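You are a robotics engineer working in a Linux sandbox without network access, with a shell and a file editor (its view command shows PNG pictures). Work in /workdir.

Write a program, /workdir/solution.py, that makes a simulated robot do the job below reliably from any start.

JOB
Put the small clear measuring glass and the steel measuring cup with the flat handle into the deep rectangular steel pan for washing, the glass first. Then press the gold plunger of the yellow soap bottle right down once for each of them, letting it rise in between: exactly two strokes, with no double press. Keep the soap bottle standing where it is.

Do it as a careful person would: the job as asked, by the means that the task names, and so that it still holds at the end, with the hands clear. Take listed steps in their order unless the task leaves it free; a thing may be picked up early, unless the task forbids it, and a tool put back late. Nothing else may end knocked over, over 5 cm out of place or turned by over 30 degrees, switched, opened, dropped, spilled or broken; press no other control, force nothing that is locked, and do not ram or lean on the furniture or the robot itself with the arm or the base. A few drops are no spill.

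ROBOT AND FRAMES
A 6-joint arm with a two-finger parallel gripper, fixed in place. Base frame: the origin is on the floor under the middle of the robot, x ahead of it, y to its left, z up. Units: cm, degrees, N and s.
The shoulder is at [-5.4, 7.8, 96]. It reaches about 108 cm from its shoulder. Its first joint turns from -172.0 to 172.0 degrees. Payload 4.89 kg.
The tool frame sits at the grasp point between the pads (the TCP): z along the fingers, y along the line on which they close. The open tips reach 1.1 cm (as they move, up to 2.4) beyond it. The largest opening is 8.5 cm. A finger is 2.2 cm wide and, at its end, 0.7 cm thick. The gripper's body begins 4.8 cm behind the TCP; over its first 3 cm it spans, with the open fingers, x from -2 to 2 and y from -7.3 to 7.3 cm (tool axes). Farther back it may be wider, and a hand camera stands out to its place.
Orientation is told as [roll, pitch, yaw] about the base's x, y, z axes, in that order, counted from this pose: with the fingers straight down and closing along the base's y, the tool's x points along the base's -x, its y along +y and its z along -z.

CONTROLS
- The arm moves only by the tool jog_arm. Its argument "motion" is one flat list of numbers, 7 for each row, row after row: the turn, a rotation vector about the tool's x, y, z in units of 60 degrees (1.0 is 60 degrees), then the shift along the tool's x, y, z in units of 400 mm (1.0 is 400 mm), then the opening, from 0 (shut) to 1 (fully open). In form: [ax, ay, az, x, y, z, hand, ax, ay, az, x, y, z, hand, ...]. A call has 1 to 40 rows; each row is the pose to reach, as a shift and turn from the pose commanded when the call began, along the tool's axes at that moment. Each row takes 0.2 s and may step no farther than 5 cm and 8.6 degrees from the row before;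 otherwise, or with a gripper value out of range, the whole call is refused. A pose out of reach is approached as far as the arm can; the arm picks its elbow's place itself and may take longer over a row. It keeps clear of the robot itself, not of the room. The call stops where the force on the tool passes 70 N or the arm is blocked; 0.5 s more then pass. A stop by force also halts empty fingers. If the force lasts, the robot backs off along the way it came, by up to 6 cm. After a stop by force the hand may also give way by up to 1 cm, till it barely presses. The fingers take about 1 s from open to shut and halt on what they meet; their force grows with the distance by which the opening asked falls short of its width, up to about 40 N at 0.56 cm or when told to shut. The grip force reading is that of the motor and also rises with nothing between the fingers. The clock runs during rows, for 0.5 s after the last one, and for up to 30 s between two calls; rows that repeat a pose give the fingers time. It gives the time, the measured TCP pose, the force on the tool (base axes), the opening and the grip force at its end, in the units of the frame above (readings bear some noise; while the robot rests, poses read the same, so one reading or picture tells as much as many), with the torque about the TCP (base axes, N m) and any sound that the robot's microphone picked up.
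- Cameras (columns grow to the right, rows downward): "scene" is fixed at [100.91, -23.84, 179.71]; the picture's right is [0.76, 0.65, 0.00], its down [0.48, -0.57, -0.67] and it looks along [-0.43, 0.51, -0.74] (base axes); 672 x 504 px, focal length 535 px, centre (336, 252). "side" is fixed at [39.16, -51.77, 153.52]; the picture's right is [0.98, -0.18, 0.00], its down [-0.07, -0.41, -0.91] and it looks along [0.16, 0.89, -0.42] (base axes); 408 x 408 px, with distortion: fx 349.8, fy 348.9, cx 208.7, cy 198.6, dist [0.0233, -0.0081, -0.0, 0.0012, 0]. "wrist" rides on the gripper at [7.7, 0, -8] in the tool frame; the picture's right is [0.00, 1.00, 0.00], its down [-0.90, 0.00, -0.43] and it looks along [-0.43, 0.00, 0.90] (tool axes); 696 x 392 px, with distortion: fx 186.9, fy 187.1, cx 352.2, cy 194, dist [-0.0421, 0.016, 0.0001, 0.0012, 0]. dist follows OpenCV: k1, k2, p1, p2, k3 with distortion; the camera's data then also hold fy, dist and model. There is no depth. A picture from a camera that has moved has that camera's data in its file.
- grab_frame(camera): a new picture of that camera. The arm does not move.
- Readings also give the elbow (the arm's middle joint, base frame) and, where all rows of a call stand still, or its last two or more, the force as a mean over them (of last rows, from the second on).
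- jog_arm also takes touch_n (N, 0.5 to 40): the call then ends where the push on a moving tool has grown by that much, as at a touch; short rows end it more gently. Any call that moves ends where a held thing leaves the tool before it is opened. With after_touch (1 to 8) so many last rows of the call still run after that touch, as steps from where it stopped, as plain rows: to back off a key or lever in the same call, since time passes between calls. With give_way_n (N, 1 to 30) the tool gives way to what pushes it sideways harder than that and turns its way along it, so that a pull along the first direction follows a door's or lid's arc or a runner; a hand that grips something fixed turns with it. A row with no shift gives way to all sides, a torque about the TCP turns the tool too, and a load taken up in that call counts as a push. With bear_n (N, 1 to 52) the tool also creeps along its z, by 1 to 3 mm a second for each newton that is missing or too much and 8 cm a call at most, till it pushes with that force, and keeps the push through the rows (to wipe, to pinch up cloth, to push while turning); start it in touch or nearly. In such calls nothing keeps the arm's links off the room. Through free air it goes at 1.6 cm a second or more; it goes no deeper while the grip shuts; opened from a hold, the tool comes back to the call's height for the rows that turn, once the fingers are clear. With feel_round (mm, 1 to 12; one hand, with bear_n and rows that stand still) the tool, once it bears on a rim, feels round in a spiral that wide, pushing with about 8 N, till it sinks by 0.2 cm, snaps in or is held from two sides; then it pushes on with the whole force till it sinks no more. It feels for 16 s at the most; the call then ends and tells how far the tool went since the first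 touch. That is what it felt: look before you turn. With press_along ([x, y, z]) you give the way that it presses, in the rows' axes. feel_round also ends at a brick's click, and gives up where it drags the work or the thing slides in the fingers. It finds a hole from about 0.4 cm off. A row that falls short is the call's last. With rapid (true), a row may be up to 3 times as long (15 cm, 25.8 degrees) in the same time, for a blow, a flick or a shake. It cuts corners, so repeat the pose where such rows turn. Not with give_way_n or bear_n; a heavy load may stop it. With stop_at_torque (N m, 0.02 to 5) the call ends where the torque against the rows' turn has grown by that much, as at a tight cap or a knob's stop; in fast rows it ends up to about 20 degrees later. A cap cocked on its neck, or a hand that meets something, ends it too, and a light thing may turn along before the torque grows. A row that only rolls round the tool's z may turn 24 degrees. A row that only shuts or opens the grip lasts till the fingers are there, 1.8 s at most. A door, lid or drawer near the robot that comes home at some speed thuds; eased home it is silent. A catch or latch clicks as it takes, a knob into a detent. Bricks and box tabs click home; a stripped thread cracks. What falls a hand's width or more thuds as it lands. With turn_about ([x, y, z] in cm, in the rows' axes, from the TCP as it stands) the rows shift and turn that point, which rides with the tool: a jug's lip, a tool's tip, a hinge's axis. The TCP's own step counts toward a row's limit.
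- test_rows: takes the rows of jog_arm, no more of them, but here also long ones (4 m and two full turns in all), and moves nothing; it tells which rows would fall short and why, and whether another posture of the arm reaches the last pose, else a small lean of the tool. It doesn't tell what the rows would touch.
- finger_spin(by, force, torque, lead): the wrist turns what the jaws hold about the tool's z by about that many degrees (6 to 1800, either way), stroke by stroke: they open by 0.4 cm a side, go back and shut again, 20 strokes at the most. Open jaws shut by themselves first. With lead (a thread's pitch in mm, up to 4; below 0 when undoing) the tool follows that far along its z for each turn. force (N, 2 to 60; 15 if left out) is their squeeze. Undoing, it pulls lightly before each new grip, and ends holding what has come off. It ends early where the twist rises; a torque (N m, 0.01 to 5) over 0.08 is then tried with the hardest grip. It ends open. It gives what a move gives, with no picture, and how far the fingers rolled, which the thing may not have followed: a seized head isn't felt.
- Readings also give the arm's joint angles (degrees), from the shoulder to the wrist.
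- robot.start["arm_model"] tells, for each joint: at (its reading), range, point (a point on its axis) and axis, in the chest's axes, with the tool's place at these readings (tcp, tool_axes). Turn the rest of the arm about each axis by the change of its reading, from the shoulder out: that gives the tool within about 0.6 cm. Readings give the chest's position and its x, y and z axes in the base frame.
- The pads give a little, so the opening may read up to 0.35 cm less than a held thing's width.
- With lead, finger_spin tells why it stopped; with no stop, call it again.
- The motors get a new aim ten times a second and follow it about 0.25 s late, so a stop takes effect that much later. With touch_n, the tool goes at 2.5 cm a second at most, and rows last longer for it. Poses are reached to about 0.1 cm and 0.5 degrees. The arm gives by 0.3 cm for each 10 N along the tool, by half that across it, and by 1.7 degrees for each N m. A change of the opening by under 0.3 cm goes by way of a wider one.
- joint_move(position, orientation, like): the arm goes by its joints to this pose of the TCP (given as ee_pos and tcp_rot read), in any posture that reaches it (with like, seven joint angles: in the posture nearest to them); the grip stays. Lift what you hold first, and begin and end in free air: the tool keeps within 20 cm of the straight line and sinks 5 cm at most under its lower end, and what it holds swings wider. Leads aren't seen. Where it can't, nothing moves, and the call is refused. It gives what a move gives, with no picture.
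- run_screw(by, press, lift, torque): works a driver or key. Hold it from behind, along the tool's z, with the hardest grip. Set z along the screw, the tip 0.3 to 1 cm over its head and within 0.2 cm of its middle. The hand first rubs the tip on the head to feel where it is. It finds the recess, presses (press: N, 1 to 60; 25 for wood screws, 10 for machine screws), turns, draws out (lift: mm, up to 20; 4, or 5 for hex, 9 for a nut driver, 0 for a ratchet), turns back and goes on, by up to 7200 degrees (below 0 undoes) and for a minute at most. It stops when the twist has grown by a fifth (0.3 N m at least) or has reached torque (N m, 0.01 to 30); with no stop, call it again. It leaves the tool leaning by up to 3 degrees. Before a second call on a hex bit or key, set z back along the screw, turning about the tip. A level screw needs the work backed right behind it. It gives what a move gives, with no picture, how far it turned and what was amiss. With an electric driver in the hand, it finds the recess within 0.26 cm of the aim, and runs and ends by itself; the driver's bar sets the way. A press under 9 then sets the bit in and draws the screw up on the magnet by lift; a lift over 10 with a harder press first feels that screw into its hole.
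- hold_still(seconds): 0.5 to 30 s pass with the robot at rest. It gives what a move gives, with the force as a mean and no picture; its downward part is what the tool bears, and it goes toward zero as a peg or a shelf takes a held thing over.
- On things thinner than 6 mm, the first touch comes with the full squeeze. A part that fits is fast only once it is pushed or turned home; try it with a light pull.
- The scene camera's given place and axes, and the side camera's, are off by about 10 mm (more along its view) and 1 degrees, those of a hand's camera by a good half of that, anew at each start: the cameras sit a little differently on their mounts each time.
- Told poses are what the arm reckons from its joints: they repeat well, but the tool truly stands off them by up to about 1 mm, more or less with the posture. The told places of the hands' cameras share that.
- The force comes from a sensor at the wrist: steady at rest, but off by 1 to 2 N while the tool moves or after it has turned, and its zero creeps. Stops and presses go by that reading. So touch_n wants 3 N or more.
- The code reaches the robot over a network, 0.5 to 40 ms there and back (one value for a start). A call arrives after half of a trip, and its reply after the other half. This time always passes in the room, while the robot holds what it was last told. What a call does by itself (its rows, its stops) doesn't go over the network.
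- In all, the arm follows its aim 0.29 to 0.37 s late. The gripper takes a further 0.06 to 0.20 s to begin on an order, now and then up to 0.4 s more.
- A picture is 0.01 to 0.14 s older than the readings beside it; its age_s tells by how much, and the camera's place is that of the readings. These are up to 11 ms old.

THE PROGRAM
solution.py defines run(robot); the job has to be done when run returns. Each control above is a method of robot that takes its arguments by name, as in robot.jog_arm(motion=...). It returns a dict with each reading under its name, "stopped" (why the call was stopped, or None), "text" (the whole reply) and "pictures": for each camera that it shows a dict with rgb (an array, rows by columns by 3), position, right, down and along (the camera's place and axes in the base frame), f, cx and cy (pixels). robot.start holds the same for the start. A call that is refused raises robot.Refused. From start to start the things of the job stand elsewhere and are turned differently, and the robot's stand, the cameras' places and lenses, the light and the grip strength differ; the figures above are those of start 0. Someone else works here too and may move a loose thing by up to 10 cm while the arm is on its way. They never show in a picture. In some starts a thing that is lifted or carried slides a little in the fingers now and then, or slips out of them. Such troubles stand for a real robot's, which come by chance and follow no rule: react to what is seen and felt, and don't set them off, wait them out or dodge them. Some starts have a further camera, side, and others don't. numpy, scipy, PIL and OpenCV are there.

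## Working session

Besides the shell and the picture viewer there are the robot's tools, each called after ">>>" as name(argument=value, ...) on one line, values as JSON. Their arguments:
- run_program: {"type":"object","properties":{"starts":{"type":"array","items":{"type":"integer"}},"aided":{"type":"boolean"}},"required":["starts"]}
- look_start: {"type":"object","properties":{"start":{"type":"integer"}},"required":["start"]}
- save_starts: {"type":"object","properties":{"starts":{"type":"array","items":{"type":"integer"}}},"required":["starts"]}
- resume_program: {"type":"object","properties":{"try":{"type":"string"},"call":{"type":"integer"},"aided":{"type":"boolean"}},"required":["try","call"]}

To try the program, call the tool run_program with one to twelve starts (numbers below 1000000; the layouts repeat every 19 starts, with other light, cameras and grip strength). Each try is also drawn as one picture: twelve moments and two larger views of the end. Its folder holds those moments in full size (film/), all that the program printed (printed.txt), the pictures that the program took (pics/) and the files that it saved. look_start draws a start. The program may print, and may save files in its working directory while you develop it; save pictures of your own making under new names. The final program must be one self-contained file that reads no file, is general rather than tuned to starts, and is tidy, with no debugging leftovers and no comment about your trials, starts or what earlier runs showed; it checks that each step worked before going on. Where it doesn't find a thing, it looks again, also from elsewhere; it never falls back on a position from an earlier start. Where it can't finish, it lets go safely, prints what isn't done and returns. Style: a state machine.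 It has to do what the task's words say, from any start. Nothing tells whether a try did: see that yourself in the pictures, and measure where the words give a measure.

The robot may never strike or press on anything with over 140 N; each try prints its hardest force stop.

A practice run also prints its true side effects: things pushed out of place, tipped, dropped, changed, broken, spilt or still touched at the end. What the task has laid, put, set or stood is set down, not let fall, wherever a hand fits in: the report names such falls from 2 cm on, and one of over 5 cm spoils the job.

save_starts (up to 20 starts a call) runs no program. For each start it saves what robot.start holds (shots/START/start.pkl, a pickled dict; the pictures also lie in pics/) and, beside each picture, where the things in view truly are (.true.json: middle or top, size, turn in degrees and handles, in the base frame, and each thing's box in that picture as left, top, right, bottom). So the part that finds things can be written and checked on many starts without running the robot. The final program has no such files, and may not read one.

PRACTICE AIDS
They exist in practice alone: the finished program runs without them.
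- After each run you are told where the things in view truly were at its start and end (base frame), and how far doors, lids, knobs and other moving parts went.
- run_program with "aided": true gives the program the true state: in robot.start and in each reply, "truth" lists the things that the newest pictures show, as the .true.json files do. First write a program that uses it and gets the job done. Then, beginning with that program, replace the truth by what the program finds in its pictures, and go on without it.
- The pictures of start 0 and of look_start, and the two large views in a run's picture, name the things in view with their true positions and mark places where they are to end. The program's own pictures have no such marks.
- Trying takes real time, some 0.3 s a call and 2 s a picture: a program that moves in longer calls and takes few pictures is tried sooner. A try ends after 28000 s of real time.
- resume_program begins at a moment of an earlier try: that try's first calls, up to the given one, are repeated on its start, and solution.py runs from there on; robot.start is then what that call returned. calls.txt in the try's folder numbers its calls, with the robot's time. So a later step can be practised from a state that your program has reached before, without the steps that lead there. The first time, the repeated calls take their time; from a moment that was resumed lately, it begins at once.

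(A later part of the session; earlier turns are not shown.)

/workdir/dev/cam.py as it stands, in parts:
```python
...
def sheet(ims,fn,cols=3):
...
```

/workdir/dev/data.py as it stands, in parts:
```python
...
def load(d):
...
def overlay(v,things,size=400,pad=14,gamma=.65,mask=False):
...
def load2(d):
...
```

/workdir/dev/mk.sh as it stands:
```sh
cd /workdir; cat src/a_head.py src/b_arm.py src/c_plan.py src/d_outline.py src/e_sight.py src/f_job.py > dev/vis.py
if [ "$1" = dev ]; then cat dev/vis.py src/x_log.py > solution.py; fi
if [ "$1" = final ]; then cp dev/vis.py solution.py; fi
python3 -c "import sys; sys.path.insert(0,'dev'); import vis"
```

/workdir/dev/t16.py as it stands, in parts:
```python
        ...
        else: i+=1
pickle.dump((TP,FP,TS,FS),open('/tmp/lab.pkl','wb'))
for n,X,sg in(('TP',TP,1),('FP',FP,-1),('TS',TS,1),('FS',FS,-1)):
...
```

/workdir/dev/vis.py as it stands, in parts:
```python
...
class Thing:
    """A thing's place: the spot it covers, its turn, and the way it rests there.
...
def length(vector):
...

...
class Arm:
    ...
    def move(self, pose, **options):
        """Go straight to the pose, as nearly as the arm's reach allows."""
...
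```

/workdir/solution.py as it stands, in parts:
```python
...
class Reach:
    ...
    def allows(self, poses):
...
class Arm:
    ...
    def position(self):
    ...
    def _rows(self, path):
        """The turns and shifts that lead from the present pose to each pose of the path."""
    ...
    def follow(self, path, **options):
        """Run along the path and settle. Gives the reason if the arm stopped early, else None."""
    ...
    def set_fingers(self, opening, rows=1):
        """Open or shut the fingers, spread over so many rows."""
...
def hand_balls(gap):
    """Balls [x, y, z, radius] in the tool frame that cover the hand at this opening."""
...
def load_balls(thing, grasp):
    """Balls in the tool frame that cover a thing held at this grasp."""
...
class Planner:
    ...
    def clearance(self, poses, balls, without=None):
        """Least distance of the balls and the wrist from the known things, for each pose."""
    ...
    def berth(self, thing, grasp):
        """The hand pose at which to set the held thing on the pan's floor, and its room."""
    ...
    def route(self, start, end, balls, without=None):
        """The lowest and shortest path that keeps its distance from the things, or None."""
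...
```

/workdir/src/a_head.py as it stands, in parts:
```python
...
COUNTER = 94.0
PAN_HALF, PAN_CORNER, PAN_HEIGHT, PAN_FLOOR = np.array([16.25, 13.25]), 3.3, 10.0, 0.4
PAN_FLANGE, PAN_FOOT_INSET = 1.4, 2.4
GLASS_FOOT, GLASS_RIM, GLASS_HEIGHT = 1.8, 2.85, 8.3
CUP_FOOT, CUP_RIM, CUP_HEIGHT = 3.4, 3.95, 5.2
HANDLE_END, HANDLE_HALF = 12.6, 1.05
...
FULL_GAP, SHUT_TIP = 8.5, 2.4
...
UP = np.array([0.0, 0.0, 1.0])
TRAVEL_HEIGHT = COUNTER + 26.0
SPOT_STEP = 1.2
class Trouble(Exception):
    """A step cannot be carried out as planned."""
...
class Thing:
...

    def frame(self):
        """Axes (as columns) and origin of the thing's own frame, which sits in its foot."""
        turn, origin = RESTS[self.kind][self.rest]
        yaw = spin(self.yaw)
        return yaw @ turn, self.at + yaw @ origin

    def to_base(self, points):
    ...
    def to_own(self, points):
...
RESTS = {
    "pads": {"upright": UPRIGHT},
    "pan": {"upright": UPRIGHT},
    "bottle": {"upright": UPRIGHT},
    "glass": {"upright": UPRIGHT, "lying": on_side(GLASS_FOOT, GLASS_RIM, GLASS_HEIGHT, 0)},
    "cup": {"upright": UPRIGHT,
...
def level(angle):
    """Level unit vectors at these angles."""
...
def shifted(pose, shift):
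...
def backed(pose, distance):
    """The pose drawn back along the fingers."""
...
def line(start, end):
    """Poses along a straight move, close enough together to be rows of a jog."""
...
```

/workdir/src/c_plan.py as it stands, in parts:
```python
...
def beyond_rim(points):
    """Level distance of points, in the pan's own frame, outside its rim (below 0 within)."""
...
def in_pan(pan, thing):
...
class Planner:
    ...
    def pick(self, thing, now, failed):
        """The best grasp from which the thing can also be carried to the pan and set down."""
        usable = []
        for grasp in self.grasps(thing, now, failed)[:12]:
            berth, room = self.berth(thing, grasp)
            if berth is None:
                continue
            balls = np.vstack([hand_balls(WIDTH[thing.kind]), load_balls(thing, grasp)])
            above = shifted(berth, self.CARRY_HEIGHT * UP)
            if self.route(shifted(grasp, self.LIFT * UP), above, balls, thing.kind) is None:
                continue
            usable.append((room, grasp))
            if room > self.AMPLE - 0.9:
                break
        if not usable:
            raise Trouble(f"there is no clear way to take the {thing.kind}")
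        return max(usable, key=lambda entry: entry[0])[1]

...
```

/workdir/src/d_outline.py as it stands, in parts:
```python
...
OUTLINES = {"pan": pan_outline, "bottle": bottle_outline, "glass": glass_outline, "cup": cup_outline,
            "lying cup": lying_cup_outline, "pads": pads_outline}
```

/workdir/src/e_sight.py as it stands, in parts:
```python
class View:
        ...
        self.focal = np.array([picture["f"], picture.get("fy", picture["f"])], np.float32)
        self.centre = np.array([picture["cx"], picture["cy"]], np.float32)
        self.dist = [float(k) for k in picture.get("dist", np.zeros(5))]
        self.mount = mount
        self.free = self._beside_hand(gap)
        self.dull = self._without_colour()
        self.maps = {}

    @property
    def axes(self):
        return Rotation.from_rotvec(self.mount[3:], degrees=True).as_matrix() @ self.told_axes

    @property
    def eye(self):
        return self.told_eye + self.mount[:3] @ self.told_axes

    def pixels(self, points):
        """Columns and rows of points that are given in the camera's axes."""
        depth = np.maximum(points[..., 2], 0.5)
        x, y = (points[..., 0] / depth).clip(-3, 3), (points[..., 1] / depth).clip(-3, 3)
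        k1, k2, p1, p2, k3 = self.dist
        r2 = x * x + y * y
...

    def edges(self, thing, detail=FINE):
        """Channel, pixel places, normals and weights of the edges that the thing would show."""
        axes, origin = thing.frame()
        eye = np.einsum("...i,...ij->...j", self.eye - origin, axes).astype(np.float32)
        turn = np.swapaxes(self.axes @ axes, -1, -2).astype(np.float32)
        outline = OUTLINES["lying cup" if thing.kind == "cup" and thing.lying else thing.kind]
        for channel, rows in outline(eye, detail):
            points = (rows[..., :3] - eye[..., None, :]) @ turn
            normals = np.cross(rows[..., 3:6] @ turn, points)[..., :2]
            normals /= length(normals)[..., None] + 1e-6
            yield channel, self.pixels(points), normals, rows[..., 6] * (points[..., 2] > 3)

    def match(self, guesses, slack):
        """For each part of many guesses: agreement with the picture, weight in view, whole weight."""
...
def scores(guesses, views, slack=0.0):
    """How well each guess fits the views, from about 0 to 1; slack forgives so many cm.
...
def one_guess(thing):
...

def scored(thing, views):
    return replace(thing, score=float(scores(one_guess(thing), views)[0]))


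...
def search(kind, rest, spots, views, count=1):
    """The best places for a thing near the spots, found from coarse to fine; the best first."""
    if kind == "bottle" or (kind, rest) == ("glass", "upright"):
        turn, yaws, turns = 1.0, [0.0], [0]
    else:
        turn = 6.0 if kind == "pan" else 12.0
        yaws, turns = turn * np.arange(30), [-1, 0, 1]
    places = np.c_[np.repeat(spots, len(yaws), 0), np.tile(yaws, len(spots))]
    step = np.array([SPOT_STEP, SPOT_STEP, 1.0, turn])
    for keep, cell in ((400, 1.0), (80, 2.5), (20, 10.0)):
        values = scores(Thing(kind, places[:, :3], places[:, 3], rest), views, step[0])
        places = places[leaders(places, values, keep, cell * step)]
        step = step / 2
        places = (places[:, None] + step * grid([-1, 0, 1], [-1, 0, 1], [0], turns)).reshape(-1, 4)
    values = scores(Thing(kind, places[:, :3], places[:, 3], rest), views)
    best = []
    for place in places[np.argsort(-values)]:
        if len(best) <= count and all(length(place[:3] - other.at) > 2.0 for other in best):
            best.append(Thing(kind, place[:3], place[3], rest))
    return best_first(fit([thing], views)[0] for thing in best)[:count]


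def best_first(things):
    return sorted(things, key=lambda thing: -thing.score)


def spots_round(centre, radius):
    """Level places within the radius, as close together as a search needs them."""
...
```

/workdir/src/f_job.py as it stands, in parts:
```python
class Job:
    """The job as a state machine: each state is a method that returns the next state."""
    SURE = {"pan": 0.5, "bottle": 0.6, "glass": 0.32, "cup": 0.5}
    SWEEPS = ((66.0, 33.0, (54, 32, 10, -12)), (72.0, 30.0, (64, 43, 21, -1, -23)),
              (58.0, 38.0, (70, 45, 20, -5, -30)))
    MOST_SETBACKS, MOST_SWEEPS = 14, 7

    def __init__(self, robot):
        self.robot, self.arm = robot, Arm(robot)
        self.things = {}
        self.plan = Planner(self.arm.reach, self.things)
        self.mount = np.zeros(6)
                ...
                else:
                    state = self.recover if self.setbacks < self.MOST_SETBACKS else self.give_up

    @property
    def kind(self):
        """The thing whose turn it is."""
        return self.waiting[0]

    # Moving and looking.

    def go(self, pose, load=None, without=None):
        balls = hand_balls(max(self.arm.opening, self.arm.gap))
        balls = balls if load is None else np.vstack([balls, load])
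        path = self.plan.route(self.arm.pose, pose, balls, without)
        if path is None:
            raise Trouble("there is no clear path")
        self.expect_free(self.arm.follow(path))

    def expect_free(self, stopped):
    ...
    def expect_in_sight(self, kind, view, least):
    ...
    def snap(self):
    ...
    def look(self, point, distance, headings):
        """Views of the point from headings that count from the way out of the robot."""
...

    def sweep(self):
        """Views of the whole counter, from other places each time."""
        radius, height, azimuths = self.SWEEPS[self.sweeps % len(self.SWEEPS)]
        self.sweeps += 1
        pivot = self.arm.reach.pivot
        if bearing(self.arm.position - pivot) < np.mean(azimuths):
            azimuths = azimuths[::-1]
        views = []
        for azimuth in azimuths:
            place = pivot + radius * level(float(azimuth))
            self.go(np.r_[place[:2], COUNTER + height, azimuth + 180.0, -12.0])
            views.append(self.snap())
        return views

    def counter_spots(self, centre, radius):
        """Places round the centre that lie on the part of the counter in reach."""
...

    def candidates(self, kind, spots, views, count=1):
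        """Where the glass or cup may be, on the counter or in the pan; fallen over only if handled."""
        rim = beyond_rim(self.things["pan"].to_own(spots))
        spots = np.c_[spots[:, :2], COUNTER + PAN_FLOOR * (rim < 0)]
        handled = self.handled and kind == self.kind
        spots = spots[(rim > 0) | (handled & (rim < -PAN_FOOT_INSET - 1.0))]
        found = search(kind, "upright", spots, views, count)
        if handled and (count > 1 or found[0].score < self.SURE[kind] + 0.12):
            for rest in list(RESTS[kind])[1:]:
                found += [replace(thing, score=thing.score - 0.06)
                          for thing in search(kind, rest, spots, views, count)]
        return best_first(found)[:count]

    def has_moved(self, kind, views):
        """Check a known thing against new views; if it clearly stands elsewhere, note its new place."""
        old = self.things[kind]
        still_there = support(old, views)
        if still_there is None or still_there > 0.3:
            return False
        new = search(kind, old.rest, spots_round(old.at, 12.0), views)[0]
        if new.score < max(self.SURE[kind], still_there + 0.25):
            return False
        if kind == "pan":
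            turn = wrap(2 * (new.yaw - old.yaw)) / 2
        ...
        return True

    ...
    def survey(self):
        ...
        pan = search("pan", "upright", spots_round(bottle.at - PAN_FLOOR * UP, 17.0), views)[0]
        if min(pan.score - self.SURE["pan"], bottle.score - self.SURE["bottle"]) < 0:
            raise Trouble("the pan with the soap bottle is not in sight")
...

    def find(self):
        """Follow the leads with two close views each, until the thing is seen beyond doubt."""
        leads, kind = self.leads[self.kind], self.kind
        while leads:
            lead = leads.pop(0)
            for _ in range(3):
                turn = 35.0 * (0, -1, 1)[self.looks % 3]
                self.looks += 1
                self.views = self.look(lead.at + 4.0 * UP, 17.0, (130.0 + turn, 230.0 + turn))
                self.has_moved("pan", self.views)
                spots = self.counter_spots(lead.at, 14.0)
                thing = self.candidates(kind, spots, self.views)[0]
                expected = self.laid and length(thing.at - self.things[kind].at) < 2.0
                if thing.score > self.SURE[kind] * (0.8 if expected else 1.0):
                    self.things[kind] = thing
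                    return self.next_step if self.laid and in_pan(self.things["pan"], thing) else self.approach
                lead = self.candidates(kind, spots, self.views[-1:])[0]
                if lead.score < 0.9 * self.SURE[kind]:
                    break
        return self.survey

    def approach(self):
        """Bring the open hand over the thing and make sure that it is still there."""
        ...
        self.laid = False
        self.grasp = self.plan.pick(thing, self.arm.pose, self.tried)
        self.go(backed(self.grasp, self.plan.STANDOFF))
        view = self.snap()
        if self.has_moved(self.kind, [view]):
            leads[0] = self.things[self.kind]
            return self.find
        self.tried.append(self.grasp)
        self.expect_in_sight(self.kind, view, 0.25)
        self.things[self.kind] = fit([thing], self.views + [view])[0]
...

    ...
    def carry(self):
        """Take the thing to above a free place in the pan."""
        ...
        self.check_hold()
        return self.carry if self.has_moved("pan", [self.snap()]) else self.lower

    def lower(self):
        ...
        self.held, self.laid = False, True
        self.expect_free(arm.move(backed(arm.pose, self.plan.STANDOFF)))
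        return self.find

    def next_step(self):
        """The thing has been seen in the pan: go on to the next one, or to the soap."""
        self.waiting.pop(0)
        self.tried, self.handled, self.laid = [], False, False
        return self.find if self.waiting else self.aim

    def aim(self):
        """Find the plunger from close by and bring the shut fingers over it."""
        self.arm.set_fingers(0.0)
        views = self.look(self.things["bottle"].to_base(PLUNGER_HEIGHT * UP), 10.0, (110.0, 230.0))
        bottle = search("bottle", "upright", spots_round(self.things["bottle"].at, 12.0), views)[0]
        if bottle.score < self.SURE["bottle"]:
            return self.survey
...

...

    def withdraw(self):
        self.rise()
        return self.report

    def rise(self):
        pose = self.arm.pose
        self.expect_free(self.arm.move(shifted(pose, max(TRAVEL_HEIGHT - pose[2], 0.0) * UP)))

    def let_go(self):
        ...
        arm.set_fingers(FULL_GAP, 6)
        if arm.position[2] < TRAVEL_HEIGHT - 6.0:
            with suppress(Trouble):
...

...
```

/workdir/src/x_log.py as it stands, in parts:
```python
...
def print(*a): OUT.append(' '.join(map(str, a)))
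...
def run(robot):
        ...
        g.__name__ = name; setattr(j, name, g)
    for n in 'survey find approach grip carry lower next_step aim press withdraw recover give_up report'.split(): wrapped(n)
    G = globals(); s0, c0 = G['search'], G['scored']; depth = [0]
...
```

```bash
cd /workdir && python3 - <<'E'
import pickle,numpy as np
np.set_printoptions(suppress=True,precision=2,linewidth=200)
for n,X in zip('TP FP TS FS'.split(),pickle.load(open('/tmp/lab.pkl','rb'))):
    X=np.array(X); s=np.sort(X[:,0]+np.clip(X[:,1]-.02,0,.18)); print(n,s[:10] if n[0]=='T' else s[::-1][:10])
p='src/a_head.py'; s=open(p).read()
s=s.replace("GLASS_FOOT, GLASS_RIM, GLASS_HEIGHT = 1.8, 2.85, 8.3\n","GLASS_FOOT, GLASS_RIM, GLASS_HEIGHT, LABEL_HEIGHT = 1.8, 2.85, 8.3, 5.7\n")
s=s.replace('''    def frame(self):''','''    @property
    def looks(self):
        """The name of the outline that it shows."""
        return "lying cup" if self.kind == "cup" and self.lying else self.kind

    def frame(self):''')
open(p,'w').write(s)
p='src/e_sight.py'; s=open(p).read()
s=s.replace('''        outline = OUTLINES["lying cup" if thing.kind == "cup" and thing.lying else thing.kind]
        for channel, rows in outline(eye, detail):''','''        for channel, rows in OUTLINES[thing.looks](eye, detail):''')
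s=s.replace('''    def edges(self, thing, detail=FINE):''','''    def blueness(self, points):
        """How blue the picture is at the points, and whether it shows the room there."""
        places = self.pixels((points - self.eye) @ self.axes.T).astype(np.float32)
        red, green, blue = np.moveaxis(cv2.remap(self.rgb, places, None, cv2.INTER_LINEAR) / 255.0, -1, 0)
        return (blue - red) / (red + green + blue + 0.12), cv2.remap(self.free, places, None, cv2.INTER_NEAREST)

    def edges(self, thing, detail=FINE):''')
s=s.replace('''def scored(thing, views):
    return replace(thing, score=float(scores(one_guess(thing), views)[0]))
''','''def label_credit(glass, views):
    """What the blue label adds to a glass's score: it shows where the clear wall does not."""
    z = LABEL_HEIGHT + np.array([-0.5, 0.0, 0.5, -2.1, 1.9])[:, None, None]
    radius = np.interp(z, [0.0, GLASS_HEIGHT], [GLASS_FOOT, GLASS_RIM])
    rings = glass.to_base(radius * level(np.arange(0.0, 360.0, 10.0)) + z * UP)
    contrast = np.mean([(blue[:3].mean(0) - blue[3:].max(0)) * free.min(0)
                        for blue, free in (view.blueness(rings) for view in views)], 0)
    patches = np.mean([np.roll(contrast, step) for step in range(-2, 3)], 0)
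    return np.clip(patches.max() - 0.02, 0.0, 0.18)


def scored(thing, views):
    credit = label_credit(thing, views) if thing.kind == "glass" else 0.0
    return replace(thing, score=float(scores(one_guess(thing), views)[0] + credit))


def sureness(thing):
    """The score as a share of that which leaves no doubt."""
    return thing.score / SURE[thing.looks]
''')
s=s.replace('''        if len(best) <= count and all(''','''        if len(best) < count + (3 if kind == "glass" else 1) and all(''')
s=s.replace("key=lambda thing: -thing.score)","key=sureness, reverse=True)")
open(p,'w').write(s)
p='src/d_outline.py'; s=open(p).read()
s=s.replace('''"pads": pads_outline}
''','''"pads": pads_outline}
SURE = {"pan": 0.5, "bottle": 0.6, "glass": 0.38, "cup": 0.5, "lying cup": 0.35}
''')
open(p,'w').write(s)

p='src/f_job.py'; s=open(p).read()
s=s.replace('''    SURE = {"pan": 0.5, "bottle": 0.6, "glass": 0.32, "cup": 0.5}\n''','')
a=s.index('    def candidates('); b=s.index('    def has_moved(')
s=s[:a]+'''    def candidates(self, kind, spots, views, count=1):
        """Where the glass or cup may be: upright on the counter, or anyhow once it was handled."""
        rim = beyond_rim(self.things["pan"].to_own(spots))
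        if not (self.handled and kind == self.kind):
            return search(kind, "upright", spots[rim > 0], views, count)
        floors = np.vstack([spots[rim > 0], spots[rim < -PAN_FOOT_INSET - 1.0] + PAN_FLOOR * UP])
        perches = spots[(np.abs(rim + 1.0) < 2.0) & (kind == "glass")] + PAN_HEIGHT * UP
        found = search(kind, "upright", np.vstack([floors, perches]), views, count)
        if count > 1 or sureness(found[0]) < 1.25:
            for rest in list(RESTS[kind])[1:]:
                found += search(kind, rest, floors, views, count)
        return best_first(found)[:count]

'''+s[b:]
s=s.replace("if new.score < max(self.SURE[kind], still_there + 0.25):","if sureness(new) < 1.0 or new.score < still_there + 0.25:")
s=s.replace('''if min(pan.score - self.SURE["pan"], bottle.score - self.SURE["bottle"]) < 0:''','''if min(sureness(pan), sureness(bottle)) < 1.0:''')
s=s.replace('''if bottle.score < self.SURE["bottle"]:''','''if sureness(bottle) < 1.0:''')
a=s.index('    def find('); b=s.index('    def approach(')
s=s[:a]+'''    def find(self):
        """Follow the leads with pairs of close views, until the thing is seen beyond doubt."""
        leads, kind = self.leads[self.kind], self.kind
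        while leads:
            lead = leads.pop(0)
            for _ in range(3):
                self.inspect(lead)
                spots = self.counter_spots(lead.at, 14.0)
                thing = self.candidates(kind, spots, self.views)[0]
                if sureness(thing) >= 1.0:
                    self.things[kind] = thing
                    return self.next_step if self.laid and self.is_in_pan() else self.approach
                hint = self.candidates(kind, spots, self.views[-1:])[0]
                if sureness(hint) > 0.9:
                    lead = hint
                elif sureness(thing) < 0.6 and not self.handled:
                    break
        return self.survey

'''+s[b:]
s=s.replace('''    def sweep(self):''','''    def inspect(self, thing):
        """Take two close views of a thing's place, from other sides each time."""
        turn = 35.0 * (0, -1, 1)[self.looks % 3]
        self.looks += 1
        self.views = self.look(thing.at + 4.0 * UP, 17.0, (130.0 + turn, 230.0 + turn))
        self.has_moved("pan", self.views)

    def sweep(self):''')
s=s.replace('''    # Moving and looking.
''','''    def is_in_pan(self):
        return in_pan(self.things["pan"], self.things[self.kind])

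    # Moving and looking.
''')
s=s.replace('''        self.expect_free(arm.move(backed(arm.pose, self.plan.STANDOFF)))
        return self.find

''','''        self.expect_free(arm.move(backed(arm.pose, self.plan.STANDOFF)))
        return self.check

    def check(self):
        """See that the thing rests where it was set down."""
        self.inspect(self.things[self.kind])
        laid = self.things[self.kind]
        thing = search(self.kind, laid.rest, spots_round(laid.at, 2.4), self.views)[0]
        if sureness(thing) < 0.8:
            return self.find
        self.things[self.kind] = thing
        return self.next_step

''')
s=s.replace('''        self.grasp = self.plan.pick(thing, self.arm.pose, self.tried)
''','''        self.grasp = self.plan.pick(thing, self.arm.pose, self.tried)
        if self.is_in_pan() and (self.grasp is None or len(self.tried) > 3):
            print(f"The {self.kind} has fallen into the pan and cannot be set down anew.")
            return self.next_step
        if self.grasp is None:
            raise Trouble(f"there is no clear way to take the {self.kind}")
''')
s=s.replace("self.expect_in_sight(self.kind, view, 0.25)","self.expect_in_sight(self.kind, view, 0.2)")
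open(p,'w').write(s)
p='src/c_plan.py'; s=open(p).read()
s=s.replace('''        if not usable:
            raise Trouble(f"there is no clear way to take the {thing.kind}")
        return max(usable, key=lambda entry: entry[0])[1]''','''        return max(usable, key=lambda entry: entry[0])[1] if usable else None''')
s=s.replace('''carried to the pan and set down."""''','''carried to the pan and set down, or None."""''')
open(p,'w').write(s)
p='src/x_log.py'; s=open(p).read()
s=s.replace("carry lower next_step","carry lower check next_step")
open(p,'w').write(s)
E
sh dev/mk.sh dev; grep -n "SURE" src/*.py
```

```text
TP [0.41 0.46 0.47 0.47 0.48 0.49 0.49 0.49 0.5  0.5 ]
FP [0.34 0.33 0.33 0.32 0.32 0.32 0.31 0.31 0.31 0.3 ]
TS [0.4  0.48 0.48 0.49 0.5  0.52 0.53 0.54 0.55 0.56]
FS [0.24 0.23 0.23 0.22 0.21 0.21 0.21 0.2  0.2  0.2 ]
src/d_outline.py:121:SURE = {"pan": 0.5, "bottle": 0.6, "glass": 0.38, "cup": 0.5, "lying cup": 0.35}
src/e_sight.py:180:    return thing.score / SURE[thing.looks]
```

```bash
cd /workdir && python3 - <<'E'
p='src/f_job.py'; s=open(p).read()
a=s.index('    def check(self)'); b=s.index('    def next_step(')
s=s[:a]+'''    def check(self):
        """See that the thing rests where it was set down."""
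        for _ in range(2):
            self.inspect(self.things[self.kind])
            laid = self.things[self.kind]
            thing = search(self.kind, laid.rest, spots_round(laid.at, 2.4), self.views)[0]
            if sureness(thing) > 0.8:
                self.things[self.kind] = thing
                return self.next_step
        return self.find

'''+s[b:]
s=s.replace('''        return self.carry if self.has_moved("pan", [self.snap()]) else self.lower
''','''        views = [self.snap()]
        return self.carry if self.has_moved("pan", views) or self.has_moved("bottle", views) else self.lower
''')
s=s.replace('''    def withdraw(self):
        self.rise()
        return self.report

    def rise(self):
        pose = self.arm.pose
        self.expect_free(self.arm.move(shifted(pose, max(TRAVEL_HEIGHT - pose[2], 0.0) * UP)))
''','''    def withdraw(self):
        """Lift the hand well clear of everything."""
        pose = self.arm.pose
        with suppress(Trouble):
            self.arm.move(shifted(pose, max(CLEAR_HEIGHT + 12.0 - pose[2], 0.0) * UP))
        return self.report
''')
s=s.replace("if arm.position[2] < TRAVEL_HEIGHT - 6.0:","if arm.position[2] < CLEAR_HEIGHT:")
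open(p,'w').write(s)
p='src/a_head.py'; s=open(p).read()
s=s.replace("TRAVEL_HEIGHT = COUNTER + 26.0","CLEAR_HEIGHT = COUNTER + 20.0")
open(p,'w').write(s)
E
cat > src/y_sab.py <<'E'


def SABOTAGE(j, px):
    rng = np.random.default_rng(int(px.start['pictures']['wrist']['rgb'].sum()) % 99991)
    done = set(); carry = j.carry; a = j.arm; j.MOST_SETBACKS = 9; j.MOST_SWEEPS = 4
    def sab():
        if j.kind in done: return carry()
        done.add(j.kind); mode = rng.choice(MODES); th = j.things[j.kind]; load = load_balls(th, j.grasp)
        b = j.plan.berth(th, j.grasp)[0]
        path = j.plan.route(a.pose, shifted(b, 13.5 * UP), np.vstack([hand_balls(a.gap), load]), j.kind)
        d = beyond_rim(j.things['pan'].to_own(path[:, :3]))
        if mode == 'tilt':
            a.move(shifted(a.pose, (2.5 if j.kind == 'glass' else 7) * UP)); p = a.pose
            for lean in sorted((45., -40., 70., -30), key=lambda l: -abs(l - p[4])):
                if j.kind == 'glass' and abs(lean - p[4]) > 60: continue
                q = p.copy(); q[4] = lean
                if a.reach.allows(q) and j.plan.clearance(line(p, q), np.vstack([hand_balls(8.5), load]), j.kind).min() > 0.5: a.move(q); break
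            a.set_fingers(FULL_GAP)
        else:
            ok = np.flatnonzero({'way': d > 4, 'rim': abs(d) < 3, 'over': d < -3}[mode]); i = max(int(rng.choice(ok)), 3) if len(ok) else 3
            if i > 3: a.follow(path[:i - 2])
            rest = path[i - 2:i + 4]; rows = a._rows(rest) / np.repeat([60., 40.], 3)
            op = np.where(np.arange(len(rest)) >= 1, 1., 0.)
            a.reading = px.jog_arm(motion=np.c_[rows, op].ravel().tolist()); a.opening = FULL_GAP
        a.rest(1); a.set_fingers(0.)
        print('SABOTAGE', j.kind, mode); builtins.print('sab', j.kind, mode, end='; ')
        return carry()
    sab.__name__ = 'carry'; j.carry = sab
E
sh dev/mk.sh dev; cat src/y_sab.py >> solution.py; echo "MODES=['way','way','rim','over']" >> solution.py
```

```text
(no output)
```

>>> run_program(starts=[2,3,7,10,13,17], aided=true)

```text
start 2: the program ran to its end; ended at 259 s after 114 calls; force stops 0; side effects: measuring cup was dropped, not set down; measuring cup was let fall 18 cm into its place; picture: runs/014_start2/film.png
truly, at the start (base frame, cm): measuring glass middle [89.5, 4.1, 98.2], turned -65.0 degrees; steel pan middle [48.3, 53.5, 99.0], turned -45.0 degrees; measuring cup middle [72.1, 26.1, 96.6], turned -76.0 degrees; soap pump middle [59.2, 50.1, 110.8], slid to -0.0 (shut 0.0, open 1.2)
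truly, at the end (base frame, cm): measuring glass middle [47.4, 61.3, 98.6], turned -47.0 degrees; steel pan middle [48.3, 53.5, 99.0], turned -45.0 degrees; measuring cup middle [48.6, 49.8, 97.0], turned -39.0 degrees; soap pump middle [59.2, 50.1, 110.8], slid to -0.0 (shut 0.0, open 1.2); soap bottle middle [59.9, 50.4, 101.3], turned -45.0 degrees
truly, parts that move: soap pump slides from 0 (shut) to 12 (open) mm: -0 at the start, -0 to 12 on the way, -0 at the end; front right hob knob turns from 0 (shut) to 240 (open) degrees: 0 at the start, 0 to 0 on the way, 0 at the end; front left hob knob turns from 0 (shut) to 240 (open) degrees: 0 at the start, 0 to 0 on the way, 0 at the end; kitchen scale tare button slides from 0 (shut) to 2 (open) mm: -0 at the start, -0 to -0 on the way, -0 at the end; rear left hob knob turns from 0 (shut) to 240 (open) degrees: 0 at the start, 0 to 0 on the way, 0 at the end
sab glass way; sab cup over; su fi ap gr ca re fi ap gr ca lo ch ne fi ap gr ca re fi ap gr ca lo ch ne ai pr pr wi re | Setback in carry: the glass has slipped out Setback in carry: the cup has slipped out Done.

start 3: the program ran to its end; ended at 640 s after 248 calls; force stops 0; side effects: measuring glass was dropped, not set down; measuring glass was let fall 10 cm into its place; picture: runs/014_start3/film.png
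truly, at the start (base frame, cm): measuring glass middle [99.2, 8.2, 98.2], turned -110.0 degrees; steel pan middle [53.9, 46.8, 99.0], turned -45.0 degrees; measuring cup middle [78.9, 27.1, 96.6], turned -4.0 degrees; soap pump middle [64.8, 43.4, 110.8], slid to -0.0 (shut 0.0, open 1.2)
truly, at the end (base frame, cm): measuring glass middle [97.2, 16.9, 96.4], turned -159.0 degrees; steel pan middle [53.9, 46.8, 99.0], turned -45.0 degrees; measuring cup middle [78.9, 27.1, 96.6], turned -4.0 degrees; soap pump middle [64.8, 43.4, 110.8], slid to -0.0 (shut 0.0, open 1.2); ramekin middle [45.4, 76.5, 96.3], turned -45.0 degrees; kitchen scale tare button middle [33.8, 88.3, 95.9], slid to -0.0 (shut 0.0, open 0.2)
truly, parts that move: soap pump slides from 0 (shut) to 12 (open) mm: -0 at the start, -0 to -0 on the way, -0 at the end; front right hob knob turns from 0 (shut) to 240 (open) degrees: 0 at the start, 0 to 0 on the way, 0 at the end; front left hob knob turns from 0 (shut) to 240 (open) degrees: 0 at the start, 0 to 0 on the way, 0 at the end; rear left hob knob turns from 0 (shut) to 240 (open) degrees: 0 at the start, 0 to 0 on the way, 0 at the end; kitchen scale tare button slides from 0 (shut) to 2 (open) mm: -0 at the start, -0 to -0 on the way, -0 at the end; rear right hob knob turns from 0 (shut) to 240 (open) degrees: 0 at the start, 0 to 0 on the way, 0 at the end; utensil drawer slides from 0 (shut) to 340 (open) mm: 0 at the start, 0 to 0 on the way, 0 at the end
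sab glass way; su fi ap gr ca re fi ap re fi ap re fi ap re fi ap re fi ap re fi ap re fi ap re fi su fi su fi su fi su gi wi re | Setback in approach: there is no clear way to take Setback in approach: there is no clear way to take Setback in approach: there is no clear way to take Not done: the glass is not in the pan; the cup is

start 7: the program ran to its end; ended at 461 s after 163 calls; force stops 0; side effects: none; picture: runs/014_start7/film.png
truly, at the start (base frame, cm): measuring glass middle [78.8, 12.3, 98.2], turned 94.0 degrees; steel pan middle [68.4, 47.6, 99.0], turned -45.0 degrees; measuring cup middle [89.7, 29.4, 96.6], turned 45.0 degrees; soap pump middle [79.3, 44.2, 110.8], slid to -0.0 (shut 0.0, open 1.2)
truly, at the end (base frame, cm): measuring glass middle [66.3, 52.0, 96.7], turned 10.0 degrees; steel pan middle [68.4, 47.6, 99.0], turned -45.0 degrees; measuring cup middle [96.3, 12.7, 96.6], turned 16.0 degrees; soap pump middle [79.3, 44.2, 110.8], slid to -0.0 (shut 0.0, open 1.2); ramekin middle [59.9, 77.3, 96.3], turned -45.0 degrees; kitchen scale tare button middle [33.8, 95.4, 95.9], slid to -0.0 (shut 0.0, open 0.2)
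truly, parts that move: soap pump slides from 0 (shut) to 12 (open) mm: -0 at the start, -0 to -0 on the way, -0 at the end; front right hob knob turns from 0 (shut) to 240 (open) degrees: 0 at the start, 0 to 0 on the way, 0 at the end; front left hob knob turns from 0 (shut) to 240 (open) degrees: 0 at the start, 0 to 0 on the way, 0 at the end; kitchen scale tare button slides from 0 (shut) to 2 (open) mm: -0 at the start, -0 to -0 on the way, -0 at the end; rear left hob knob turns from 0 (shut) to 240 (open) degrees: 0 at the start, 0 to 0 on the way, 0 at the end; utensil drawer slides from 0 (shut) to 340 (open) mm: 0 at the start, 0 to 0 on the way, 0 at the end
sab glass rim; su fi ap gr ca re fi su fi ap gr ca lo ch ne fi ap fi ap gr re fi su re fi su fi su gi wi re | Setback in carry: the glass has slipped out Setback in carry: row 1 steps farther than a row c Setback in survey: the pan with the soap bottle is Not done: the cup is not in the pan; 0 of the 2 so

start 10: the program ran to its end; ended at 628 s after 204 calls; force stops 0; side effects: measuring glass was dropped, not set down; measuring cup was dropped, not set down; measuring glass was let fall 13 cm into its place; measuring cup was let fall 8 cm into its place; picture: runs/014_start10/film.png
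truly, at the start (base frame, cm): measuring glass middle [87.2, -2.7, 98.2], turned -104.0 degrees; steel pan middle [68.6, 40.3, 99.0], turned -45.0 degrees; measuring cup middle [90.0, 22.1, 96.6], turned 45.0 degrees; soap pump middle [79.5, 36.9, 110.8], slid to -0.0 (shut 0.0, open 1.2)
truly, at the end (base frame, cm): measuring glass middle [70.8, 29.3, 96.7], turned -89.0 degrees; steel pan middle [68.6, 40.3, 99.0], turned -45.0 degrees; measuring cup middle [76.1, 33.9, 100.4], turned -43.0 degrees; soap pump middle [79.5, 36.9, 110.8], slid to -0.0 (shut 0.0, open 1.2); kitchen scale tare button middle [33.8, 88.3, 95.9], slid to -0.0 (shut 0.0, open 0.2); kitchen scale middle [36.0, 98.3, 94.9], turned -45.0 degrees; ramekin middle [60.1, 70.0, 96.3], turned -45.0 degrees
truly, parts that move: soap pump slides from 0 (shut) to 12 (open) mm: -0 at the start, -0 to -0 on the way, -0 at the end; front right hob knob turns from 0 (shut) to 240 (open) degrees: 0 at the start, 0 to 0 on the way, 0 at the end; front left hob knob turns from 0 (shut) to 240 (open) degrees: 0 at the start, 0 to 0 on the way, 0 at the end; utensil drawer slides from 0 (shut) to 340 (open) mm: 0 at the start, 0 to 0 on the way, 0 at the end; kitchen scale tare button slides from 0 (shut) to 2 (open) mm: -0 at the start, -0 to -0 on the way, -0 at the end
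sab glass over; sab cup over; su fi ap gr ca re fi ap ne fi ap gr ca re fi su fi su fi su fi su gi wi re | Setback in carry: the glass has slipped out Setback in carry: the cup has slipped out Not done: the cup is not in the pan; 0 of the 2 so

start 13: the program ran to its end; ended at 366 s after 145 calls; force stops 0; side effects: none; picture: runs/014_start13/film.png
truly, at the start (base frame, cm): measuring glass middle [70.0, 23.9, 98.2], turned 121.0 degrees; steel pan middle [56.5, 52.4, 99.0], turned -45.0 degrees; measuring cup middle [77.9, 34.2, 96.6], turned 45.0 degrees; soap pump middle [67.4, 49.0, 110.8], slid to -0.0 (shut 0.0, open 1.2)
truly, at the end (base frame, cm): measuring glass middle [55.4, 59.9, 98.6], turned 108.0 degrees; steel pan middle [56.5, 52.4, 99.0], turned -45.0 degrees; measuring cup middle [51.4, 53.5, 97.0], turned 156.0 degrees; soap pump middle [67.4, 48.9, 110.8], slid to -0.0 (shut 0.0, open 1.2); soap bottle middle [68.1, 49.2, 101.3], turned -45.0 degrees; front right hob knob middle [96.0, 42.0, 95.6], turned to 0.0 degrees (shut 0.0, open 240.0)
truly, parts that move: soap pump slides from 0 (shut) to 12 (open) mm: -0 at the start, -0 to 12 on the way, -0 at the end; front right hob knob turns from 0 (shut) to 240 (open) degrees: 0 at the start, 0 to 0 on the way, 0 at the end; front left hob knob turns from 0 (shut) to 240 (open) degrees: 0 at the start, 0 to 0 on the way, 0 at the end; rear left hob knob turns from 0 (shut) to 240 (open) degrees: 0 at the start, 0 to 0 on the way, 0 at the end; kitchen scale tare button slides from 0 (shut) to 2 (open) mm: -0 at the start, -0 to -0 on the way, -0 at the end
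sab glass rim; sab cup rim; su fi ap fi ap gr ca re fi ap gr ca lo ch ne fi ap gr ca re fi su fi ap gr ca lo ch ne ai pr pr wi re | Setback in carry: the glass has slipped out Setback in carry: the cup has slipped out Done.

start 17: the program ran to its end; ended at 246 s after 109 calls; force stops 0; side effects: measuring cup was dropped, not set down; measuring cup was let fall 16 cm into its place; picture: runs/014_start17/film.png
truly, at the start (base frame, cm): measuring glass middle [87.3, -9.4, 98.2], turned 115.0 degrees; steel pan middle [47.9, 40.8, 99.0], turned -45.0 degrees; measuring cup middle [73.5, 26.1, 96.6], turned 171.0 degrees; soap pump middle [58.8, 37.3, 110.8], slid to -0.0 (shut 0.0, open 1.2)
truly, at the end (base frame, cm): measuring glass middle [46.8, 48.3, 98.6], turned 93.0 degrees; steel pan middle [47.9, 40.8, 99.0], turned -45.0 degrees; measuring cup middle [41.9, 40.0, 97.0], turned 160.0 degrees; soap pump middle [58.8, 37.3, 110.8], slid to -0.0 (shut 0.0, open 1.2); soap bottle middle [59.6, 37.6, 101.3], turned -45.0 degrees
truly, parts that move: soap pump slides from 0 (shut) to 12 (open) mm: -0 at the start, -0 to 12 on the way, -0 at the end; front right hob knob turns from 0 (shut) to 240 (open) degrees: 0 at the start, 0 to 0 on the way, 0 at the end; kitchen scale tare button slides from 0 (shut) to 2 (open) mm: -0 at the start, -0 to -0 on the way, -0 at the end; utensil drawer slides from 0 (shut) to 340 (open) mm: 0 at the start, 0 to 0 on the way, 0 at the end; front left hob knob turns from 0 (shut) to 240 (open) degrees: 0 at the start, 0 to 0 on the way, 0 at the end; rear left hob knob turns from 0 (shut) to 240 (open) degrees: 0 at the start, 0 to 0 on the way, 0 at the end
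sab glass way; sab cup over; su fi ap gr ca re fi ap gr ca lo ch ne fi ap gr ca re fi ap gr ca lo ch ne ai pr pr wi re | Setback in carry: the glass has slipped out Setback in carry: the cup has slipped out Done.
```

```bash
cd /workdir && sed -n '/^next_step/,$p' runs/014_start7/out.txt | cut -c1-170 | head -62; grep -A3 -m2 'search 2 glass lying' runs/014_start3/out.txt | cut -c1-150
```

```text
next_step 205.1 [ 67.   49.5 115.2 290.   -8.1] gap 8.51 pic 29
find 205.1 [ 67.   49.5 115.2 290.   -8.1] gap 8.51 pic 29
   support 2 pan 0.55
   search 2 cup upright [86.73 26.15] y44 s0.51 err 0.20 |
approach 216.1 [ 82.9  28.4 114.4 149.9 -15.7] gap 8.51 pic 31
      truth cup [86.62 26.32 94.  ] -> [80.27 19.48 94.  ] d 9.3 yaw 44.0 tilt 0
   support 1 cup -0.13
   search 1 cup upright [80.34 19.43] y44 s0.71 err 0.09 |
find 224.3 [ 86.7  26.2 103.3  54.2  -0. ] gap 8.51 pic 32
   support 2 pan 0.61
   search 2 cup upright [80.29 19.43] y42 s0.65 err 0.05 |
approach 234.4 [ 80.4  19.4 115.  210.    0.1] gap 8.51 pic 34
   support 1 cup 0.84
   support 1 cup 0.84
   scored 3 cup upright [80.25 19.39] y43 s0.69 err 0.09
grip 244.7 [ 80.3  19.5 103.3  52.5   0.1] gap 8.51 pic 35
   support 1 cup 0.84
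    stop 255.8 [75.21, 28.64, 114.18] [0.4, 0.5, -1.3] 0.0 stopped in row 13: the held thing left the tool; the commanded pose is 
Setback in carry: row 1 steps farther than a row can; nothing moved
recover 255.8 [ 75.2  28.6 114.2  59.7  -0.2] gap 0.0 pic 36
find 259.5 [ 75.3  28.5 114.3  59.7  -0.2] gap 8.48 pic 36
      truth cup [80.27 19.48 94.  ] -> [92.12 11.5  94.  ] d 14.3 yaw 16.0 tilt 180
   support 2 pan 0.69
   search 2 cup upright [69.92 36.01] y18 s0.27 err 33.07 |
   search 2 cup lying l [84.41 36.73] y248 s0.22 err 26.38 |
   search 2 cup lying r [83.98 36.74] y252 s0.19 err 26.52 |
   search 2 cup upside  [64.62 28.24] y114 s0.26 err 32.19 |
   search 1 cup upright [69.07 25.3 ] y54 s0.31 err 26.86 |
   search 1 cup lying l [65.97 27.  ] y332 s0.22 err 30.40 |
   search 1 cup lying r [66.04 26.95] y332 s0.22 err 30.31 |
   search 1 cup upside  [67.22 37.78] y153 s0.31 err 36.20 |
   support 2 pan 0.57
   search 2 cup upright [70.72 35.54] y26 s0.29 err 32.18 |
   search 2 cup lying l [85.42 37.38] y241 s0.20 err 26.73 |
   search 2 cup lying r [74.32 28.94] y230 s0.17 err 24.92 |
   search 2 cup upside  [61.62 31.52] y337 s0.27 err 36.48 |
   search 1 cup upright [61.56 32.08] y335 s0.36 err 36.84 |
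   search 1 cup lying l [85.42 37.1 ] y248 s0.22 err 26.46 |
   search 1 cup lying r [73.88 29.45] y231 s0.22 err 25.59 |
   search 1 cup upside  [70.53 36.3 ] y165 s0.31 err 32.87 |
   support 2 pan 0.56
   search 2 cup upright [70.06 33.1 ] y153 s0.28 err 30.87 |
   search 2 cup lying l [86.   38.24] y242 s0.19 err 27.43 |
   search 2 cup lying r [77.65 40.59] y202 s0.17 err 32.49 |
   search 2 cup upside  [70.85 36.1 ] y161 s0.28 err 32.51 |
   search 1 cup upright [78.51 43.  ] y123 s0.36 err 34.31 |
   search 1 cup lying l [83.75 36.94] y246 s0.24 err 26.79 |
   search 1 cup lying r [78.24 42.15] y214 s0.26 err 33.65 |
   search 1 cup upside  [61.65 31.26] y1 s0.32 err 36.32 |
survey 295.1 [ 75.2  28.7 115.  219.8   0.2] gap 8.48 pic 42
   search 5 bottle upright [80.   44.23] y4 s0.49 err 0.17 |
   search 5 pan upright [68.22 47.53] y135 s0.69 err 0.19 |
Setback in survey: the pan with the soap bottle is not in sight
recover 318.0 [ 56.2 -29.  131.9 150.  -11.9] gap 8.48 pic 47
find 322.0 [ 56.2 -29.  131.9 150.  -11.9] gap 8.48 pic 47
survey 322.0 [ 56.2 -29.  131.9 150.  -11.9] gap 8.48 pic 47
   search 4 bottle upright [80.4  44.26] y-0 s0.80 err 0.42 |
   search 4 pan upright [68.13 47.23] y136 s0.67 err 0.46 |
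   search 4 cup upright [67.   51.62] y342 s0.32 err 47.33 | cup upright [60.15 77.8 ] y228 s0.29 err 73.61 | cup upright [61.56 76.69] y334 s0.28 err 72.00 |
   search 4 cup lying l [67.69 51.43] y275 s0.28 err 46.81 | cup lying l [70.58 67.12] y270 s0.25 err 59.64 | cup lying l [65.66 50.4 ] y256 s0.24 err 47.05 |
   search 4 cup lying r [67.51 51.38] y274 s0.27 err 46.86 | cup lying r [70.58 67.13] y270 s0.24 err 59.66 | cup lying r [70.61 51.26] y178 s0.21 err 45.20 |
   search 4 cup upside  [92.58 11.53] y16 s0.34 err 0.46 | cup upside  [102.41  32.42] y285 s0.25 err 23.32 | cup upside  [103.92  27.15] y297 s0.24 err 19.60 |
   search 2 glass lying [97.72 18.79] y244 s0.36 err 1.96 |
   search 1 glass upright [95.25 19.25] y0 s0.28 err 3.06 |
   search 1 glass lying [97.11 16.95] y94 s0.54 err 0.10 |
   support 2 pan None
--
   search 2 glass lying [97.37 16.95] y95 s0.44 err 0.18 |
approach 86.3 [ 92.7  11.6 113.5 230.  -23.9] gap 8.49 pic 15
   support 2 cup 0.66
Setback in approach: there is no clear way to take the glass
```

```bash
cd /workdir && cat > dev/t17.py <<'E'
from data import *
np.set_printoptions(suppress=True,precision=2,linewidth=200)
m,V=load2('runs/014_start7'); ims=[]
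t=Thing('cup',np.array([92.12,11.5,94]),16.,'upside down')
print(len(V))
for j in range(36,len(V)):
    v=V[j][1]; a,s,w=v.match(one_guess(t),0)[...,0]
    if s.sum()/w.sum()>.7 and len(ims)<12: print(j,V[j][0],round(length(v.eye-t.at)),a/(s+1e-6),end='; '); ims.append(overlay(v,[t],260,12))
sheet(ims,'pics/a.png',4)
E
python3 dev/t17.py; grep -n 'search 4 cup\|search 5 cup' runs/014_start13/out.txt | cut -c1-210; grep 'truth cup' runs/014_start13/out.txt | cut -c1-120
```

```text
69
38 find 36 [0.29 0.48]; 39 find 43 [0.15 0.68]; 40 find 43 [0.2  0.77]; 41 find 39 [0.22 0.62]; 47 survey 55 [0.33 0.48]; 48 survey 50 [0.21 0.44]; 51 find 57 [0.14 0.76]; 7:   search 4 cup upright [74.78 31.31] y45 s0.60 err 0.19 | cup upright [47.92 82.13] y121 s0.31 err 57.67 | cup upright [49.11 80.95] y330 s0.31 err 56.07 |
97:   search 5 cup upright [69.26 19.5 ] y295 s0.52 err 0.29 | cup upright [48.08 82.18] y326 s0.32 err 66.45 | cup upright [59.66 67.77] y284 s0.27 err 49.50 |
98:   search 5 cup lying l [22.1  90.45] y299 s0.28 err 85.47 | cup lying l [ 91.75 -62.88] y102 s0.26 err 85.11 | cup lying l [24.2  92.56] y297 s0.22 err 86.12 |
99:   search 5 cup lying r [ 91.67 -63.  ] y99 s0.27 err 85.20 | cup lying r [24.62 98.03] y319 s0.24 err 90.62 | cup lying r [22.26 90.24] y294 s0.23 err 85.21 |
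100:   search 5 cup upside  [69.48 19.28] y300 s0.57 err 0.14 | cup upside  [102.48  36.24] y282 s0.32 err 37.24 | cup upside  [97.54 41.93] y271 s0.32 err 36.19 |
      truth cup [74.82 31.12 94.  ] -> [69.36 19.23 94.  ] d 13.1 yaw -59.0 tilt 180
      truth cup [69.36 19.23 94.  ] -> [ 55.27  51.73 106.9 ] d 37.7 yaw 156.0 tilt 179
      truth cup [ 55.27  51.73 106.9 ] -> [55.37 51.73 94.4 ] d 12.5 yaw 156.0 tilt 180/workdir/dev/t17.py:8: RuntimeWarning: invalid value encountered in scalar divide
  if s.sum()/w.sum()>.7 and len(ims)<12: print(j,V[j][0],round(length(v.eye-t.at)),a/(s+1e-6),end='; '); ims.append(overlay(v,[t],260,12))
```

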